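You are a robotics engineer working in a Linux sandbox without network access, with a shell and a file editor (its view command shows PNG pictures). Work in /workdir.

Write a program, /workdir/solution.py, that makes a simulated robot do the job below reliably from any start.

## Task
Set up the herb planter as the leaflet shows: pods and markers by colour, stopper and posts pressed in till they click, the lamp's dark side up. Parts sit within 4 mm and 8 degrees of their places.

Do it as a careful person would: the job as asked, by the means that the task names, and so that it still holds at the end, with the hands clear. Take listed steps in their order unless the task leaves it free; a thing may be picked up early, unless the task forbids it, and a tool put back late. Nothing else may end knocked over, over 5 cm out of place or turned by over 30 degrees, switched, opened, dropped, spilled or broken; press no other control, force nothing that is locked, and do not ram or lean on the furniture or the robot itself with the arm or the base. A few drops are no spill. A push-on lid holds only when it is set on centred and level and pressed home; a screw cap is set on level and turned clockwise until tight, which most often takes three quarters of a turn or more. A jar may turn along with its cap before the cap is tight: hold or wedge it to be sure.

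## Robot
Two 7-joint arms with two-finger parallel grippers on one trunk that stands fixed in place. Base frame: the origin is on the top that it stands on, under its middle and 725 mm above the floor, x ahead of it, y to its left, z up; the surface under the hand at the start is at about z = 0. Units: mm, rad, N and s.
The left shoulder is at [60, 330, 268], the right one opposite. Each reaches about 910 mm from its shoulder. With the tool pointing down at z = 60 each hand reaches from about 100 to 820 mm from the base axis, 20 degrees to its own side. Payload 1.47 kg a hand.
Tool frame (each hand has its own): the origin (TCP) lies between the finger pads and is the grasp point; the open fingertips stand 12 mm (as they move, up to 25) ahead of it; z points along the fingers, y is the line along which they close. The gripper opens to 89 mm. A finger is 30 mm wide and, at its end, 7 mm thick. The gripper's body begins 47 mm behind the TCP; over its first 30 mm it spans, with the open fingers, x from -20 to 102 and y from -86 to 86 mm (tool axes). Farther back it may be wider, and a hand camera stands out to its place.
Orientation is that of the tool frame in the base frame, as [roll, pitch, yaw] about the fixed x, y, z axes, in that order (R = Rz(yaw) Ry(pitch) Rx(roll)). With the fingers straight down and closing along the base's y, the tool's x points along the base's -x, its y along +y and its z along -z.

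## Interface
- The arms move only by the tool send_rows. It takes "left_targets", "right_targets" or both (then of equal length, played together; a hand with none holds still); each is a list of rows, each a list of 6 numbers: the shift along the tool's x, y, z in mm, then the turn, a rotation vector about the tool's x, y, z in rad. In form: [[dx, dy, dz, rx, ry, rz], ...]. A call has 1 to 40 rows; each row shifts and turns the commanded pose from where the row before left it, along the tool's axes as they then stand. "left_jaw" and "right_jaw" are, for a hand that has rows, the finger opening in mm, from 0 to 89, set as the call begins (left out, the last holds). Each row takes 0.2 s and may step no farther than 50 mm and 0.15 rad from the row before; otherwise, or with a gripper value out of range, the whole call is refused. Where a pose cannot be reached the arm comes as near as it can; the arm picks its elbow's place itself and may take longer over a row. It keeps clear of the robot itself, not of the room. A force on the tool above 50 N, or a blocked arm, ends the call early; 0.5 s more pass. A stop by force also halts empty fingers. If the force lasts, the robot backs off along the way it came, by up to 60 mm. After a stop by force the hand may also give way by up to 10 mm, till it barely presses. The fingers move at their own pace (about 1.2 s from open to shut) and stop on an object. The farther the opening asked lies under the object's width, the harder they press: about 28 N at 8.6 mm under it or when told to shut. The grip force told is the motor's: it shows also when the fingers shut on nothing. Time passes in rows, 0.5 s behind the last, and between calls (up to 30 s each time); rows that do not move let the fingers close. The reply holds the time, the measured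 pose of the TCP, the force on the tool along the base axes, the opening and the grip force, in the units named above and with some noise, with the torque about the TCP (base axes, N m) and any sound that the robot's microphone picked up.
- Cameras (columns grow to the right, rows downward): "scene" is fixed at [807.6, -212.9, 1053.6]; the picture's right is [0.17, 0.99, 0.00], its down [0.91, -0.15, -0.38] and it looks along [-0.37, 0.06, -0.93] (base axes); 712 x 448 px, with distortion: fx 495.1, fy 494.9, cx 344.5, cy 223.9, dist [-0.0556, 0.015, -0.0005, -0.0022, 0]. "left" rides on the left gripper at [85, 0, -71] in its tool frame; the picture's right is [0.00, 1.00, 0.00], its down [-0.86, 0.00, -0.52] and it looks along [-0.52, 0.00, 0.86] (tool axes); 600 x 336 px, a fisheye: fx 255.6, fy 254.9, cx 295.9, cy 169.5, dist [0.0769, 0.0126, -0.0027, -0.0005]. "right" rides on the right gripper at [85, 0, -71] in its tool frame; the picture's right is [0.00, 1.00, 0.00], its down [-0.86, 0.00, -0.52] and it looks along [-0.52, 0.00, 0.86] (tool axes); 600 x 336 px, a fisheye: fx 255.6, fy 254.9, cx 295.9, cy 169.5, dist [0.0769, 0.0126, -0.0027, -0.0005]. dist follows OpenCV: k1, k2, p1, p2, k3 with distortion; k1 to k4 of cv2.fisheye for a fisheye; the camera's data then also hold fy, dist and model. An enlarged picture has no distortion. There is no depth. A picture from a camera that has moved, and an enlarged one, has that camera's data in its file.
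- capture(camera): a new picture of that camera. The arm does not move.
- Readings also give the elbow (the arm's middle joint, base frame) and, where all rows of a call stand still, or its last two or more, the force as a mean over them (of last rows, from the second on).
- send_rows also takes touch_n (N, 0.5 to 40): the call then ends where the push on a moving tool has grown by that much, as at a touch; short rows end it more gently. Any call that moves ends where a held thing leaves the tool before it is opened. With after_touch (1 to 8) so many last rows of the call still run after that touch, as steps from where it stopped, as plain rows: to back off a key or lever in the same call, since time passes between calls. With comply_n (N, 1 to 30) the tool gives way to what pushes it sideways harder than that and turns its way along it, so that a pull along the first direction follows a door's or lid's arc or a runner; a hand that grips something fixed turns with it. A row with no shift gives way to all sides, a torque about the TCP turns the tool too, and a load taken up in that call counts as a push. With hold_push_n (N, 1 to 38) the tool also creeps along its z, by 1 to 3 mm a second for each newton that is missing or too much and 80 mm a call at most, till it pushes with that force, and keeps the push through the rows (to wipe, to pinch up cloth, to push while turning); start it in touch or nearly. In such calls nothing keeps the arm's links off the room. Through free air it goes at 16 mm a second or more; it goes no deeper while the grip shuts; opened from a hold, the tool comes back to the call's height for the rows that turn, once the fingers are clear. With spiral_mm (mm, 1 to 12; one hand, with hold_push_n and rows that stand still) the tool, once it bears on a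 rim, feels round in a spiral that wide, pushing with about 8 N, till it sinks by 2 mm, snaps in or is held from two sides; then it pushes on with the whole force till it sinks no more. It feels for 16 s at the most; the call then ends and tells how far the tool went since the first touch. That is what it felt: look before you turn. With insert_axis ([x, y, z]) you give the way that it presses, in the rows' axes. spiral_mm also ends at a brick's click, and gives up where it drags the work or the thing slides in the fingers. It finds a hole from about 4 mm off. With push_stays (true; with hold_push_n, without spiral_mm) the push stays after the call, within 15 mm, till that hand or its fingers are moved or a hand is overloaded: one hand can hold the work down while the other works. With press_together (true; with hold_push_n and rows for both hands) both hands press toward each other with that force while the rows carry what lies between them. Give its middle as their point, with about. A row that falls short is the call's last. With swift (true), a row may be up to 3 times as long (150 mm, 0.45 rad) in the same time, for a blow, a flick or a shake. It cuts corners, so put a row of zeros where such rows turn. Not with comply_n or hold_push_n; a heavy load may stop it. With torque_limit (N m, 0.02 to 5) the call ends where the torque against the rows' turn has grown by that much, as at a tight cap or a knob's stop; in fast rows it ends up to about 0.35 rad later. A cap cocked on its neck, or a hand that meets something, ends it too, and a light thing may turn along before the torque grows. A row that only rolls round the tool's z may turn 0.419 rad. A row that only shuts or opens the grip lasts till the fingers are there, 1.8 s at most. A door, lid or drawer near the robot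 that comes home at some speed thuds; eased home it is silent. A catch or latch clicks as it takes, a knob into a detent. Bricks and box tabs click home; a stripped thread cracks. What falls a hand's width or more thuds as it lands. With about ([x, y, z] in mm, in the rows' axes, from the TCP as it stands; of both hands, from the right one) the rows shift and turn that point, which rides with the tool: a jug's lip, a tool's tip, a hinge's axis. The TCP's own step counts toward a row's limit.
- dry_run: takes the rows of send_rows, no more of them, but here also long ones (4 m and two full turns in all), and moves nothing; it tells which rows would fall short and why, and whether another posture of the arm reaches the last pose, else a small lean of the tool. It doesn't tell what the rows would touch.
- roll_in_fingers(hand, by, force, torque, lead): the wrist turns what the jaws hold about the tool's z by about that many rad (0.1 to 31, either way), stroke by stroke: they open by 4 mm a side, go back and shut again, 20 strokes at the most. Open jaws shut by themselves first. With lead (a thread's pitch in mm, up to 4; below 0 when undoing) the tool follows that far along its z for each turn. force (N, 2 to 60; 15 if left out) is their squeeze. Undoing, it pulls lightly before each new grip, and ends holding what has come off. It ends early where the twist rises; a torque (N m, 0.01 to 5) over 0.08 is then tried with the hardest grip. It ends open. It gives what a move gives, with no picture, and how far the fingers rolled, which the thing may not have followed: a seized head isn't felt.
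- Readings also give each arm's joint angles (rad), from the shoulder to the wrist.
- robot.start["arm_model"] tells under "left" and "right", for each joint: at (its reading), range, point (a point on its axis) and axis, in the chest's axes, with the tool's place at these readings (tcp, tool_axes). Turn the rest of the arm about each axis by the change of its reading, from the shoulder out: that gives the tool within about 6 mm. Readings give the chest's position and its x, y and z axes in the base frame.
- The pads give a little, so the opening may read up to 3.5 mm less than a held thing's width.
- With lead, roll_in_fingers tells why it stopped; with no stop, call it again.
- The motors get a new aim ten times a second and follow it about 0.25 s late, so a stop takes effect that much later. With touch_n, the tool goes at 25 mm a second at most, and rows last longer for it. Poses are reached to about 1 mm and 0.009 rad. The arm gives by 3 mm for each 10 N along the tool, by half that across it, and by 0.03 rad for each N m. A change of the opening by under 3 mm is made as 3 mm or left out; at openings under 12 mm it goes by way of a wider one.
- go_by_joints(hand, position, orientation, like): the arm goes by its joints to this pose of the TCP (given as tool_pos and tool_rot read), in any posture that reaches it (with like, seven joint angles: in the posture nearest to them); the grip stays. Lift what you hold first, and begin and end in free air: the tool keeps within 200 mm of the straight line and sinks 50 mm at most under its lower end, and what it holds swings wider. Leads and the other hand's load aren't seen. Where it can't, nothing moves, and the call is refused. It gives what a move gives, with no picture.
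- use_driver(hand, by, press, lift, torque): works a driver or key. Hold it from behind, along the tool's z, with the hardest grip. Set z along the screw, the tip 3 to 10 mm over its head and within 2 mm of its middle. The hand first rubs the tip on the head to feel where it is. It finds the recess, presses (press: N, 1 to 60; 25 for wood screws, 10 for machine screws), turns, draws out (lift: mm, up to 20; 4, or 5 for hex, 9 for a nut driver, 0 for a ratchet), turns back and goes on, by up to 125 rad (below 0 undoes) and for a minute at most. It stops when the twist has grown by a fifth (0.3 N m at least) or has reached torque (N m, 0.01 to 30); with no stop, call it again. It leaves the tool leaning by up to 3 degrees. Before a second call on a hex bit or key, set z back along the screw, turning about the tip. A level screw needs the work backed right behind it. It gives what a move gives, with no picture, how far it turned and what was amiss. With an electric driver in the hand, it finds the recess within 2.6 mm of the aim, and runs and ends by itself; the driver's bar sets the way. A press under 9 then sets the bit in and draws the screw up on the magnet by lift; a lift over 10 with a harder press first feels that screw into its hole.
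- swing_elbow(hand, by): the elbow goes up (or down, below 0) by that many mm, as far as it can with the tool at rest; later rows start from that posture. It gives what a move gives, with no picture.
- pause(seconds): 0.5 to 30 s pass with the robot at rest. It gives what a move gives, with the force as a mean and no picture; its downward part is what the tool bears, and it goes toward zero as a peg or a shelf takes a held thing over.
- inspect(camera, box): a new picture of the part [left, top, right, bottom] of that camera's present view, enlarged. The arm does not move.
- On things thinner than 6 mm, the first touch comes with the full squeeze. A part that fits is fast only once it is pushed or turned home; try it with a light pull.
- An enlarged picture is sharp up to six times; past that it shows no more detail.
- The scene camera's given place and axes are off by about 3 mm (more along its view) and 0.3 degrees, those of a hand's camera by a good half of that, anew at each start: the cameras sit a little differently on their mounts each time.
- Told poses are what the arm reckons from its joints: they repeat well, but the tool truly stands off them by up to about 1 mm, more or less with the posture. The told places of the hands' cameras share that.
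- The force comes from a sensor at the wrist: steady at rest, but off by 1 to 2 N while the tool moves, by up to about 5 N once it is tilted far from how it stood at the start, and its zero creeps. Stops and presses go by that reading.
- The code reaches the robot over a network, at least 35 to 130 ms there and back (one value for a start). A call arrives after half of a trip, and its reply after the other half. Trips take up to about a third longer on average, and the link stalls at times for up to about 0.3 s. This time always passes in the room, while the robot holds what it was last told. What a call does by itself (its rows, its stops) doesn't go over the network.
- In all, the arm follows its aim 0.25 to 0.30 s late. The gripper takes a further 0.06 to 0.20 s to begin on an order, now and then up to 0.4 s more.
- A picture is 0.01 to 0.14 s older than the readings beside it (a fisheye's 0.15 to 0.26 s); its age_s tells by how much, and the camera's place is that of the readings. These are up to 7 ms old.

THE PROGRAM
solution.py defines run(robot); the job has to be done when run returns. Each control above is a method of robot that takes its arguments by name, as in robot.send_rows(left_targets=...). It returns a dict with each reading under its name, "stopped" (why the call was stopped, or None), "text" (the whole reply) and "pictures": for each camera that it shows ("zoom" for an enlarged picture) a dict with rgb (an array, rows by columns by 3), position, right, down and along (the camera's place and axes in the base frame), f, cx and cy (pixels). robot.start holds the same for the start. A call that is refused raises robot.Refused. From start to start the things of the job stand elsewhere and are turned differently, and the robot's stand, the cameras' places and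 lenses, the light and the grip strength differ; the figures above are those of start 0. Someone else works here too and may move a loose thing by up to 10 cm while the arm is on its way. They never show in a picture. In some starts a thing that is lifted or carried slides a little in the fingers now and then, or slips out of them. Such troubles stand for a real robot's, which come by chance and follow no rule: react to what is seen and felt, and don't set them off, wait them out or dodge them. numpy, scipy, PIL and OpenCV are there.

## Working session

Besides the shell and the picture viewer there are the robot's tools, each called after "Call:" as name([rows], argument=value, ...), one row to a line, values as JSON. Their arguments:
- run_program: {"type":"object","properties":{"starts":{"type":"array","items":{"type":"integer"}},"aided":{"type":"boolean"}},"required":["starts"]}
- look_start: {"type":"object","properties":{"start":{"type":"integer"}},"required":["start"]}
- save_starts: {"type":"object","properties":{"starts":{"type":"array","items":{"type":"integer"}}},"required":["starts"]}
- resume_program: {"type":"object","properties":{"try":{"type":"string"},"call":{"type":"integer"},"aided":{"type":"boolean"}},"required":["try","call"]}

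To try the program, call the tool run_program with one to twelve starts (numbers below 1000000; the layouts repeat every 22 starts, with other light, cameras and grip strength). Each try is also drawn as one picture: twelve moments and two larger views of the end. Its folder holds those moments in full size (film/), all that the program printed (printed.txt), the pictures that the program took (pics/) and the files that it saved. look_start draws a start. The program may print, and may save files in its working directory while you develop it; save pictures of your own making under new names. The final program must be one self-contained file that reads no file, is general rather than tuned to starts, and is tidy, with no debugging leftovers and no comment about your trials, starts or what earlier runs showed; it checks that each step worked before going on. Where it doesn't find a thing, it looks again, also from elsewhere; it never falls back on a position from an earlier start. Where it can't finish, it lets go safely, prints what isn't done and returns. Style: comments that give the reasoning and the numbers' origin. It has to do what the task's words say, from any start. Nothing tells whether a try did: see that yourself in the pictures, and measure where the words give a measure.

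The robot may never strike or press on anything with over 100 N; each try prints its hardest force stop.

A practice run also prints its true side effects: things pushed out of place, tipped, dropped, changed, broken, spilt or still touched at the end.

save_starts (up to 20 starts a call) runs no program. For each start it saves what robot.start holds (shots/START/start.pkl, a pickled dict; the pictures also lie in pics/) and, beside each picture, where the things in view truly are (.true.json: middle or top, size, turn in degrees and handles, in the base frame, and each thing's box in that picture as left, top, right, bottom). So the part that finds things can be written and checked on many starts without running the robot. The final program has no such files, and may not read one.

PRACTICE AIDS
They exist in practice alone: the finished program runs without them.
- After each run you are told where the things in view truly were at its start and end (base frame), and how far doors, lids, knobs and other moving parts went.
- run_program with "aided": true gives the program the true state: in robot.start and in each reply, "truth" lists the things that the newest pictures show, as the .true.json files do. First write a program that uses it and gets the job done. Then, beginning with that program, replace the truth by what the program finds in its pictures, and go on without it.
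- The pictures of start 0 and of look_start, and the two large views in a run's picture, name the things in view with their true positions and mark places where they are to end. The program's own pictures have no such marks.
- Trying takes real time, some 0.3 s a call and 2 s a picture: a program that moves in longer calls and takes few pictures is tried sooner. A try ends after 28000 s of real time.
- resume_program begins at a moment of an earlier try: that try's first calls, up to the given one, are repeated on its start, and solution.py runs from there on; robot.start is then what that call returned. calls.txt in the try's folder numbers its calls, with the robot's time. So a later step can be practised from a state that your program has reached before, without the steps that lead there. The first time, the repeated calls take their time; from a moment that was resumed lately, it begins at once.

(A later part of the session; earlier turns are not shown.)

```bash
cd /workdir && for k in 274 3 9; do grep -c ROOM runs/046_start$k/log.txt; done; grep -n "TRUTH MOVED\|TROUBLE\|POSTURE\|>>" runs/046_start9/log.txt | cut -c1-170 | tail -42
```

```text
5
10
8
58:241 316s TRUTH MOVED grow lamp [467.0, -240.0, 59.0] -> [466.0, -239.0, 93.0] 0
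59:242 318s TRUTH MOVED grow lamp [466.0, -239.0, 93.0] -> [467.0, -240.0, 127.0] 0
60:243 320s TRUTH MOVED grow lamp [467.0, -240.0, 127.0] -> [628.0, 206.0, 265.0] 8
61:244 323s TRUTH MOVED grow lamp [628.0, 206.0, 265.0] -> [430.0, 535.0, 355.0] 14
62:245 324s TRUTH MOVED grow lamp [430.0, 535.0, 355.0] -> [379.0, 560.0, 365.0] 15
73:274 365s TRUTH MOVED grow lamp [379.0, 560.0, 365.0] -> [468.0, -239.0, 84.0] 0
75:277 369s TRUTH MOVED grow lamp [468.0, -239.0, 84.0] -> [467.0, -241.0, 63.0] 0
76:281 373s TRUTH MOVED grow lamp [467.0, -241.0, 63.0] -> [467.0, -240.0, 59.0] 0
81:288 389s TROUBLE the post is no longer where it was
117:409 549s TRUTH MOVED purple herb marker [332.0, 49.0, 52.0] -> [332.0, 50.0, 88.0] 0
118:410 550s TRUTH MOVED purple herb marker [332.0, 50.0, 88.0] -> [332.0, 50.0, 122.0] 0
119:411 553s TRUTH MOVED purple herb marker [332.0, 50.0, 122.0] -> [441.0, 463.0, 290.0] 0
120:412 554s TRUTH MOVED purple herb marker [441.0, 463.0, 290.0] -> [380.0, 560.0, 333.0] 0
129:442 595s POSTURE [ 0.24 -0. -0. 2.24 -0. 0.56 1.18] [ 0.02 -0.01 0.22 2.24 0. 0.55 1.18]
130:443 597s POSTURE [0.24 0.02 0. 2.17 0. 0.65 1.81] [ 0.03 0.03 0.21 2.17 -0.01 0.65 1.81]
134:450 606s TRUTH MOVED purple herb marker [380.0, 560.0, 333.0] -> [387.0, 106.0, 160.0] 0
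135:451 607s TRUTH MOVED purple herb marker [387.0, 106.0, 160.0] -> [332.0, 49.0, 133.0] 0
136:452 608s TRUTH MOVED purple herb marker [332.0, 49.0, 133.0] -> [332.0, 49.0, 97.0] 0
138:455 610s TRUTH MOVED purple herb marker [332.0, 49.0, 97.0] -> [332.0, 50.0, 77.0] 0
139:459 614s TRUTH MOVED purple herb marker [332.0, 50.0, 77.0] -> [333.0, 49.0, 73.0] 0
141:460 617s TRUTH MOVED purple herb marker [333.0, 49.0, 73.0] -> [332.0, 50.0, 52.0] 0
174:577 762s TRUTH MOVED purple herb marker [332.0, 50.0, 52.0] -> [333.0, 50.0, 87.0] 0
175:578 764s TRUTH MOVED purple herb marker [333.0, 50.0, 87.0] -> [332.0, 49.0, 122.0] 0
176:579 766s TRUTH MOVED purple herb marker [332.0, 49.0, 122.0] -> [443.0, 463.0, 291.0] 0
177:580 767s TRUTH MOVED purple herb marker [443.0, 463.0, 291.0] -> [380.0, 561.0, 334.0] 0
217:692 928s TRUTH MOVED seedling dome [511.0, -97.0, 91.0] -> [460.0, -175.0, 38.0] 90
221:706 947s TROUBLE the stopper is not between the fingers
242:770 1021s >> heard: snap
273:830 1090s >> heard: snap
299:867 1128s >> heard: snap
```

```bash
cd /workdir && sed -n 200,222p runs/046_start9/log.txt | cut -c1-170; awk '$1>=676 && $1<=694' runs/046_start9/calls.log | cut -c1-240
```

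```text
642 858s measure red marker s0.76/86 moved [-1.07 0.15 0. ] T[-1.5 -0.5 0. ] tilt 0/0 dyaw 0.7
646 863s last s0.76/86 [-0.1 0.17 0.13]
647 865s grip 6.00 26.80 [ 0. -0.4 0.7]
651 869s load s0.73/67 change 0.49 was T[-1.5 -0.9 0.2] tilt 0/0 dyaw 179.7 now T[-1.7 -0.8 0.3] tilt 0/0 dyaw 179.7
652 869s planter s1.00/52 [-0.6 -0.17 -0.08] T[-2. -0.7 0.1] tilt 0/0 dyaw -0.2
654 874s down 0.00 0.28 True [-0.6 -0.5 1.3] T[-0.9 -0.4 0.3] tilt 0/0 dyaw 179.7
656 876s planter s1.00/21 [0.06 0.04 0.06] T[-1.9 -0.7 0.2] tilt 0/0 dyaw -0.2
660 880s check s0.89/52 [-0.09 0.39 0.05] 0.00 T[-1.2 -0.2 0.1] tilt 0/0 dyaw -0.2
660 880s ===== stopper
668 892s load s0.79/50 change 0.22 was T[-266.2 272.3 45.9] tilt 0/0 now T[-266.2 272.3 45.8] tilt 0/0
670 895s down 0.00 17.89 True [-0.4 -0.3 -0.8] T[-265. 272.7 17.9] tilt 0/0
671 897s again down -0.20 True [ 0.3 -0.3 -0.3]
674 901s ROOM post 0.79
674 901s plan left 0.79 [ 307.31 -117.06 126.99] [ 0. -0. -1.] 34 STAGE
683 918s measure post s0.84/91 moved [-1.24 -0.48 -0. ] T[-266.9 271.5 -0. ] tilt 0/0
690 925s last s0.86/91 [ 0.2 0.27 -0.08]
691 927s grip 16.10 27.70 [-0.3 -0.8 0.7]
692 928s TRUTH MOVED seedling dome [511.0, -97.0, 91.0] -> [460.0, -175.0, 38.0] 90
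695 933s plan right 0.79 [300.52 -53.51 46.67] [-0. -0. -1.] 48 direct
701 941s measure stopper s0.98/36 moved [ 0.11 0.37 -0. ] T[-0.4 -0.1 -0. ] tilt 0/0
705 945s last s0.00/42 [0. 0. 0.]
706 947s TROUBLE the stopper is not between the fingers
720 954s again MISSED seedling dome [460.0, -175.0, 38.0]; dome [509. -98. 91.] t0.0; post [381. 559. 332.] t0.0
676 907.7 go_by_joints {'hand': 'right', 'position': [398.76, -523.89, 370.0], 'orientation': [-3.14, -0.0, -0.22], 'like': [-0.52, -0.29, 0.0, 1.93, 0.0, 1.5, -0.3]} 
677 908.6 go_by_joints {'hand': 'right', 'position': [380.0, -560.0, 380.0], 'orientation': [3.14, -0.0, -0.3], 'like': [-0.62, -0.27, 0.0, 1.88, 0.0, 1.53, -0.32]} 
678 910.6 send_rows {'left_targets': 1, 'left_jaw': 34.0} 
679 912.6 go_by_joints {'hand': 'left', 'position': [494.16, 151.08, 299.73], 'orientation': [-3.14, 0.0, -0.25], 'like': [0.4, -0.03, -0.01, 1.87, -0.0, 1.3, 0.14]} 
680 915.0 go_by_joints {'hand': 'left', 'position': [307.31, -117.06, 236.99], 'orientation': [3.14, -0.0, -0.61], 'like': [1.07, 0.13, 0.0, 1.86, -0.0, 1.15, 0.45]} 
681 916.5 send_rows {'left_targets': 1, 'left_jaw': 34.0} 
682 917.7 pause {'seconds': 0.6} 
683 917.7 inspect {'camera': 'left', 'box': [234, 65, 358, 227]} 
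684 918.9 send_rows {'left_targets': 2} 
685 921.3 send_rows {'touch_n': 7, 'left_targets': 2} 
686 922.1 send_rows {'left_targets': 1} 
687 923.0 send_rows {'left_targets': 1} 
688 923.8 send_rows {'left_targets': 1} 
689 925.0 pause {'seconds': 0.6} 
690 925.0 inspect {'camera': 'left', 'box': [245, 102, 354, 324]} 
691 926.6 send_rows {'left_targets': 1, 'left_jaw': 4.0} 
692 927.9 send_rows {'left_targets': 3} 
693 929.0 send_rows {'left_targets': 2} 
694 931.6 go_by_joints {'hand': 'left', 'position': [510.06, 306.28, 312.96], 'orientation': [-3.14, 0.0, -0.06], 'like': [0.03, -0.1, 0.02, 1.91, -0.0, 1.33, -0.01]} 
```

```bash
cd /workdir && ls runs | tail -5 && ls runs/046_start9 && awk '$1>=655 && $1<=694' runs/046_start9/calls.log | cut -c1-220
```

```text
045_start1
045_start10
046_start274
046_start3
046_start9
calls.log
calls.txt
film
film.png
log.txt
looks.pkl
pics
printed.txt
solution.py
655 875.6 pause {'seconds': 0.6} 
656 875.6 inspect {'camera': 'left', 'box': [142, 0, 339, 252]} 
657 876.9 send_rows {'left_targets': 1, 'left_jaw': 16.0} 
658 878.5 send_rows {'left_targets': 4} 
659 879.7 pause {'seconds': 0.6} 
660 879.7 inspect {'camera': 'left', 'box': [259, 91, 333, 204]} 
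661 881.6 send_rows {'left_targets': 2} 
662 884.2 go_by_joints {'hand': 'left', 'position': [536.54, 349.74, 337.9], 'orientation': [3.14, -0.0, -0.14], 'like': [-0.04, -0.01, -0.01, 1.74, 0.0, 1.41, -0.18]} 
663 885.6 go_by_joints {'hand': 'left', 'position': [380.0, 560.0, 380.0], 'orientation': [3.14, -0.0, 0.3], 'like': [-0.62, -0.27, 0.0, 1.88, 0.0, 1.53, -0.32]} 
664 886.7 send_rows {'right_targets': 2} 
665 889.1 go_by_joints {'hand': 'right', 'position': [307.34, -117.04, 382.3], 'orientation': [3.14, 0.0, 0.69], 'like': [0.71, -0.5, -0.0, 2.07, -0.0, 1.57, 0.03]} 
666 890.9 send_rows {'right_targets': 6} 
667 892.1 pause {'seconds': 0.6} 
668 892.1 inspect {'camera': 'right', 'box': [220, 96, 374, 334]} 
669 893.2 send_rows {'right_targets': 2} 
670 894.9 send_rows {'touch_n': 7, 'right_targets': 15} stopped in row 5 (right hand): the force on the tool changed by as much as was asked; the commanded pose now lies on the row's line, as far along as the tool got
671 897.2 send_rows {'touch_n': 7, 'right_targets': 12} stopped in row 9 (right hand): the force on the tool changed by as much as was asked; the commanded pose now lies on the row's line, as far along as the tool got
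672 898.4 pause {'seconds': 0.6} 
673 899.4 send_rows {'right_targets': 1, 'right_jaw': 26.0} 
674 900.8 send_rows {'right_targets': 4} 
675 905.4 send_rows {'right_targets': 2} 
676 907.7 go_by_joints {'hand': 'right', 'position': [398.76, -523.89, 370.0], 'orientation': [-3.14, -0.0, -0.22], 'like': [-0.52, -0.29, 0.0, 1.93, 0.0, 1.5, -0.3]} 
677 908.6 go_by_joints {'hand': 'right', 'position': [380.0, -560.0, 380.0], 'orientation': [3.14, -0.0, -0.3], 'like': [-0.62, -0.27, 0.0, 1.88, 0.0, 1.53, -0.32]} 
678 910.6 send_rows {'left_targets': 1, 'left_jaw': 34.0} 
679 912.6 go_by_joints {'hand': 'left', 'position': [494.16, 151.08, 299.73], 'orientation': [-3.14, 0.0, -0.25], 'like': [0.4, -0.03, -0.01, 1.87, -0.0, 1.3, 0.14]} 
680 915.0 go_by_joints {'hand': 'left', 'position': [307.31, -117.06, 236.99], 'orientation': [3.14, -0.0, -0.61], 'like': [1.07, 0.13, 0.0, 1.86, -0.0, 1.15, 0.45]} 
681 916.5 send_rows {'left_targets': 1, 'left_jaw': 34.0} 
682 917.7 pause {'seconds': 0.6} 
683 917.7 inspect {'camera': 'left', 'box': [234, 65, 358, 227]} 
684 918.9 send_rows {'left_targets': 2} 
685 921.3 send_rows {'touch_n': 7, 'left_targets': 2} 
686 922.1 send_rows {'left_targets': 1} 
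687 923.0 send_rows {'left_targets': 1} 
688 923.8 send_rows {'left_targets': 1} 
689 925.0 pause {'seconds': 0.6} 
690 925.0 inspect {'camera': 'left', 'box': [245, 102, 354, 324]} 
691 926.6 send_rows {'left_targets': 1, 'left_jaw': 4.0} 
692 927.9 send_rows {'left_targets': 3} 
693 929.0 send_rows {'left_targets': 2} 
694 931.6 go_by_joints {'hand': 'left', 'position': [510.06, 306.28, 312.96], 'orientation': [-3.14, 0.0, -0.06], 'like': [0.03, -0.1, 0.02, 1.91, -0.0, 1.33, -0.01]} 
```

```bash
cd /workdir && cat src/e_arm.py
```

```text
# ---------------------------------------------------------------------------------------- the arms

DOWN = np.diag([1.0, -1.0, -1.0])  # fingers straight down, the hand camera on the +x side

FULLY_OPEN = 89
WRIST, WRIST_ASIDE = 247.0, 76.0  # in the arm's model, the wrist's hinge is so far behind the TCP and off its axis
HOUSING = (60.0, 108.0)  # how far the shoulder's housing reaches ahead and to the left when the upper arm leans forward
POST_SLIDES = 28.0  # from about 25 N on, a pressed post slides so far through the fingers, up to the palm
Step = namedtuple("Step", "tool joints")


class Trouble(Exception):
    """A step did not work; the job looks again and tries anew."""


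class Miss(Trouble):
    """A part has not gone in, but is still in the fingers and all else is in its place."""


def link_reach(opening):
    """A finger rides on two parallel 55 mm links: how far they reach outward and forward."""
    outward = opening / 2 - 9.0
    return outward, np.sqrt(55.0 ** 2 - outward ** 2)


def fingertip(opening):
    """How far the fingertips stand ahead of the TCP: 12 when open, 25 when nearly shut."""
    return link_reach(opening)[1] - 30.0


@lru_cache(None)
def gripper(opening):
    """The gripper's solids in the tool frame (measured in pictures of it) and points on their surface."""
    pad, tip = opening / 2, fingertip(opening)
    outward, forward = link_reach(opening)
    pivot = np.array([0, 35.0, -91.0])
    joint = pivot + [0, outward, forward]
    knuckle = pivot + turn(-0.38 * X) @ (joint - pivot) * 0.9
    finger = (box((-16, 16), (pad, pad + 7.5), (tip - 40, tip))
              + box((-9, 9), (pad + 7.5, pad + 14), (tip - 40, tip - 8))
              + box((-14, 14), (pad + 4, pad + 18), (tip - 54, tip - 40))
              + bar(joint, [0, pad + 11, tip - 46], 12, 7.5)
              + bar(knuckle - 0.2 * (joint - knuckle), joint, 7, 7.5) + bar(pivot, knuckle, 7, 7))
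    fingers = finger + finger.moved(spin(np.pi))
    body = (box((-24, 30), (-52, 52), (-75, -47)) + box((-35, 36), (-51, 51), (-150, -75))
            + box((-57, -35), (-25, 25), (-122, -82)))
    camera = box((75, 109), (-13, 13), (-101, -67)) + bar([35, 0, -122], [85, 0, -88], 7, 6)
    points = np.vstack(fingers.surfaces(8) + (body + camera).surfaces(13))
    return fingers + body, points[points[:, 2] > -125]


class Arm:
    """One arm: its readings, a model that foretells its posture, and moves given as poses."""

    def __init__(self, robot, side):
        self.robot, self.side = robot, side
        model = robot.start["arm_model"][side]
        chest = np.array(robot.start["chest position"])
        self.at, self.range = np.array(model["at"]), np.array(model["range"])
        self.points, self.axes = np.array(model["point"]) + chest, unit(np.array(model["axis"]))
        self.tool_at = pose(model["tcp"] + chest, np.array(model["tool_axes"]).T)
        self.shoulder = self.points[0]
        self.sense = self.axes[0][2]  # the two arms' rolling joints count in opposite senses
        self.limbs = [complex(z, x) for x, _, z in np.diff(self.forward(np.zeros(7))[1][[0, 3, 4]], axis=0)]
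        self.mount_error = np.eye(4)  # how the camera truly sits, against where it is said to sit
        self.load, self.load_pose = None, None  # the part in the fingers, and its pose in the tool frame
        self.origin = None  # the seat from which that part was taken
        self.misses = []  # for each time it has not gone in, the thing whose hole it missed
        self.heard_click = False
        self.read(robot.start)
        self.aim = self.tool  # the commanded pose, from which the next rows count
        self.idle_force = self.force  # what the sensor last read in free air
        self.camera = inverse(self.tool) @ camera_pose(robot.start["pictures"][side])
        # Out to the side, the hand hides nothing from the scene camera and clears the leaflet (270 mm high).
        outward = np.sign(self.shoulder[1])
        self.rest = pose([380, 560 * outward, 380], turn(0.3 * outward * Z) @ DOWN)
        self.column = cylinder(66, 0, 215, *self.shoulder[:2])
        self.resting_solids = None
        self.limit_shoulder(0.15)  # till the table has been seen, the shoulder's housing stays turned to the rear

    def limit_shoulder(self, least_heading):
        """Keeps the first joint from turning farther to the right; the upper arm's roll then has to stand in for it."""
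        self.range[0] = np.sort(self.sense * np.array([least_heading, np.abs(self.range[0]).max()]))
        # The robot will not let its arms come closer to each other than about 40 mm.
        self.resting_solids = self.solids(self.posture(self.rest), self.rest, radius=85)

    def keep_shoulder_off(self, leaflet):
        """The housing on the shoulder's left is level with the leaflet's top edge, and would push it along."""
        edge = apply(leaflet.pose, TOP_EDGE) - self.shoulder
        limits = [heading(point) - np.arccos(min(1.0, HOUSING[0] / norm(point[:2])))
                  for point in edge if norm(point[:2]) < norm(HOUSING) + 15]
        self.limit_shoulder(min(0.35, max(limits, default=-2.0)))  # any more, and the arm could not get to its rest

    def read(self, reply):
        side = self.side
        roll, pitch, yaw = reply[side + "_tool_rot"]
        self.tool = pose(reply[side + "_tool_pos"], turn(yaw * Z) @ turn(pitch * Y) @ turn(roll * X))
        self.joints = np.array(reply[side + "_joint angles"])
        self.force = np.array(reply[side + "_contact_force"])
        self.opening, self.squeeze = reply[side + "_grip_width"], reply[side + "_grip_force"]
        self.heard_click |= bool(re.search("heard:.*(snap|click)", reply["text"]))
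        if self.load:
            self.load.pose = self.tool @ self.load_pose

    def forward(self, joints):
        """The tool's pose, and each joint's point and axis, for these joint angles."""
        R, t, points, axes = np.eye(3), np.zeros(3), [], []
        for point, axis, change in zip(self.points, self.axes, joints - self.at):
            points.append(R @ point + t)
            axes.append(R @ axis)
            R = R @ turn(axis * change)
            t = points[-1] - R @ point
        return pose(t, R) @ self.tool_at, np.array(points), np.array(axes)

    def follow(self, joints, goal, shoulder_turns=True):
        """The joints at `goal`, reached as the arm does it, by the least joint motion; None if out of reach."""
        for _ in range(30):
            T, points, axes = self.forward(joints)
            # Lengths are scaled by 300 mm so that they weigh about as much as angles.
            error = np.r_[(goal[:3, 3] - T[:3, 3]) / 300, rotvec(goal[:3, :3] @ T[:3, :3].T)]
            if norm(error) < 0.01:
                return joints if self.in_range(joints, 0.04) and joints[3] > 0.5 else None
            J = np.r_[np.cross(axes, T[:3, 3] - points).T / 300, axes.T]
            J[:, 0] *= shoulder_turns
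            step = J.T @ np.linalg.solve(J @ J.T + 1e-3 * np.eye(6), error)
            joints = joints + step * min(1.0, 0.5 / np.abs(step).max())
        return None

    def in_range(self, joints, margin):
        return ((joints > self.range[:, 0] + margin) & (joints < self.range[:, 1] - margin)).all()

    def posture(self, goal):
        """The joints for `goal` with the elbow above the line from shoulder to wrist; None if there are none."""
        (upper, fore), fingers, sense = self.limbs, goal[:3, 2], self.sense
        behind = goal[:3, 3] - WRIST * fingers - self.shoulder
        hinge = unit(np.cross(Z, behind))
        for _ in range(4):  # the wrist's place and the direction of its hinge depend on each other
            wrist = behind + WRIST_ASIDE * unit(np.cross(hinge, fingers))
            target = complex(wrist[2], norm(wrist[:2]))  # height + i * radius, in the arm's upright plane
            stretch = (abs(target) ** 2 - abs(upper) ** 2 - abs(fore) ** 2) / (2 * abs(upper * fore))
            elbow = np.arccos(np.clip(stretch, -1, 1)) + np.angle(upper / fore)
            lift = np.angle(target / (upper + fore * np.exp(1j * elbow)))
            outward = unit(wrist * [1, 1, 0])
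            forearm, level = np.cos(lift + elbow) * Z + np.sin(lift + elbow) * outward, np.cross(Z, outward)
            bend = np.cross(forearm, fingers)
            hinge = unit(np.sign(bend @ hinge) * bend + 0.1 * level)  # the hinge of a straight wrist stays level
        if stretch > 0.96 or target.imag < 200:  # nearly stretched or folded, the arm gets slow and inexact
            return None
        joints = np.array([sense * heading(wrist), lift, 0, elbow, sense * angle_about(forearm, level, hinge),
                           angle_about(hinge, forearm, fingers), 0])
        joints[6] = sense * angle_about(fingers, self.forward(joints)[0][:3, 0], goal[:3, 0])
        excess = joints[0] - np.clip(joints[0], *self.range[0] + [0.22, -0.22])
        joints[[0, 2]] += -excess, excess
        joints = self.follow(joints, goal, shoulder_turns=not excess)
        if joints is None or abs(joints[2]) > min(1.6, 0.5 + 2 * abs(excess)):
            return None
        return joints if self.in_range(joints, 0.2) else None

    def links(self, joints):
        """Centres of balls of 48 mm radius that fill the links, with the housings beside joints 2, 4 and 6."""
        T, p, a = self.forward(joints)
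        share = np.linspace(0, 1, 6)[:, None]
        forearm_end = p[4] + a[4] * ((p[3] - p[4]) @ a[4])
        upper, fore = p[1] + share * (p[2] - p[1]), p[4] + share * (forearm_end - p[4])
        wrist = T[:3, 3] - np.array([[160], [205], [250]]) * T[:3, 2]
        housings = [middle + out * axis for middle, axis, outs in
                    ((upper[1], a[1], (-55, 70)), (p[3], a[3], (-55, 55)),
                     (fore[4], a[3], (-40, 40)), (p[5], a[5], (-40, 40))) for out in outs]
        return np.vstack([upper[1:], fore, wrist, housings])

    def solids(self, joints, tool, radius=50):
        balls = [cylinder(radius, z - 0.9 * radius, z + 0.9 * radius, x, y) for x, y, z in self.links(joints)]
        return sum(balls, self.column + gripper(round(self.opening))[0].moved(tool))

    def send(self, path, jaw=None, **options):
        """Plays a list of poses as rows, 40 to a call, and returns the last reply."""
        path = [T for A, B in zip([self.aim, *path], path) for T in between(A, B, 49, 0.149)]
        for first in range(0, len(path), 40):
            poses = path[first:first + 40]
            steps = [inverse(A) @ B for A, B in zip([self.aim, *poses], poses)]
            options[self.side + "_targets"] = [np.r_[T[:3, 3], rotvec(T[:3, :3])].round(6).tolist() for T in steps]
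            if jaw is not None:
                options[self.side + "_jaw"] = float(min(jaw, FULLY_OPEN))
            reply = self.robot.send_rows(**options)
            self.read(reply)
            fell_short = "out of reach" in reply["text"]
            self.aim = self.tool if reply["stopped"] or fell_short else poses[-1]
            if fell_short:
                raise Trouble(f"the {self.side} hand fell short of its aim")
            if reply["stopped"]:
                break
        return reply

    def move(self, goal, jaw=None, step=30, **options):
        return self.send(between(self.aim, goal, step), jaw, **options)

    def set_fingers(self, opening):
        self.send([self.aim], opening)

    def settle(self, goal, points):
        """The joints stick, which leaves the tool up to 1 mm off. Nudges it till these points of it are in place."""
        for _ in range(3):
            if norm(apply(goal, points) - apply(self.tool, points), axis=1).max() < 0.55:
                break
            self.move(goal @ inverse(self.tool) @ self.aim)

    @property
    def push(self):
        return self.force - self.idle_force

    def nudge(self, up):
        """Under load the arm bends outward, which would jam a part or drag the planter; so the aim gives way."""
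        return self.move(shifted(self.aim, 0.2 * self.push * [1, 1, 0] + up * Z))

    def press_till_click(self):
        """A push fit takes up to 35 N. The arm gives by 0.3 mm for each newton, and stops at 50 N."""
        start = self.tool
        for _ in range(36):
            if self.heard_click or norm(self.push) > 42 or apart(self.tool, start) > POST_SLIDES + 3:
                break
            if self.nudge(-min(2, 0.3 * (45 - self.push[2])))["stopped"]:
                break
            log('   nudge', self.tool[:3, 3], self.push)  #DEV
        self.ease_off()

    def ease_off(self):
        """Takes the push away, so that the arm does not spring when the fingers open."""
        for _ in range(12):
            if self.push[2] < 2 and norm(self.push[:2]) < 2:
                break
            self.nudge(np.clip(0.3 * self.push[2], 0, 3))
            log('   ease', self.tool[:3, 3], self.push)  #DEV
        self.aim = self.tool

    def feel_for_hole(self):
        self.send([self.aim] * 2, hold_push_n=8, spiral_mm=4, insert_axis=(-self.aim[2, :3]).tolist())
        self.aim = self.tool
        self.ease_off()

    def shaft(self, T, joints):
        """Steps straight up from pose T, as far as the arm gets or there can be need."""
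        steps = []
        while joints is not None and not (steps and T[2, 3] > 470):
            steps.append(Step(T, joints))
            T = shifted(T, 35 * Z)
            joints = self.follow(joints, T)
        return steps

    def across(self, first, last):
        """Steps of about a row's length from one step to another, in which all joints turn evenly."""
        coarse = [self.forward(joints)[0] for joints in np.linspace(first.joints, last.joints, 5)]
        length = max(max(apart(A, B) / 44, norm(rotvec(A[:3, :3].T @ B[:3, :3])) / 0.13)
                     for A, B in zip(coarse, coarse[1:]))
        inner = np.linspace(first.joints, last.joints, int(4 * length) + 2)[1:-1]
        return [Step(self.forward(joints)[0], joints) for joints in inner] + [last]

    def keeps_posture(self, joints, steps):
        """Whether rows along the steps, in which the arm picks its own joint angles, stay close to theirs."""
        for step in steps:
            joints = self.follow(joints, step.tool)
            if joints is None or np.abs(joints - step.joints).max() > (0.6 if self.load else 0.1):
                return False
        return True

    def go_by_joints(self, steps):
        """Goes to the last of the steps by the joints; where the robot refuses that, in two halves."""
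        tool, joints = steps[-1]
        angles = [np.arctan2(tool[2, 1], tool[2, 2]), np.arctan2(-tool[2, 0], norm(tool[:2, 0])), heading(tool[:, 0])]
        try:
            reply = self.robot.go_by_joints(hand=self.side, position=tool[:3, 3].tolist(),
                                            orientation=[float(a) for a in angles], like=joints.tolist())
        except self.robot.Refused:
            log('refused', len(steps), tool[:3, 3], joints)  #DEV
            if len(steps) == 1:
                raise
            self.go_by_joints(steps[:len(steps) // 2])
            return self.go_by_joints(steps[len(steps) // 2:])
        self.read(reply)
        self.aim = self.tool if reply["stopped"] else tool
        self.expect_free(reply)

    def expect_free(self, reply):
        if reply["stopped"]:
            raise Trouble(f"the {self.side} hand was stopped on its way")

    def travel(self, rise, across, descent, jaw=None):
        """Goes up, across and down. Rows are gentler on a load, but going by the joints sets the posture right."""
        rows = rise[1:] + across + descent[1:]
        if not self.keeps_posture(rise[-1].joints, across + descent):
            self.expect_free(self.send([step.tool for step in rise], jaw))
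            # Over a dozen steps the joints' way is straight enough for the robot to take it as it is.
            for first in range(0, len(across), 12):
                self.go_by_joints(across[first:first + 12])
            rows = descent[1:]
        if rows:
            self.expect_free(self.send([step.tool for step in rows], jaw))
        goal = descent[-1].tool
        if apart(self.tool, goal) > 3:  # after a stop the robot's aim can differ from the one kept here
            self.aim = self.tool
            self.expect_free(self.move(goal))
        self.aim, self.idle_force = goal, self.force
```

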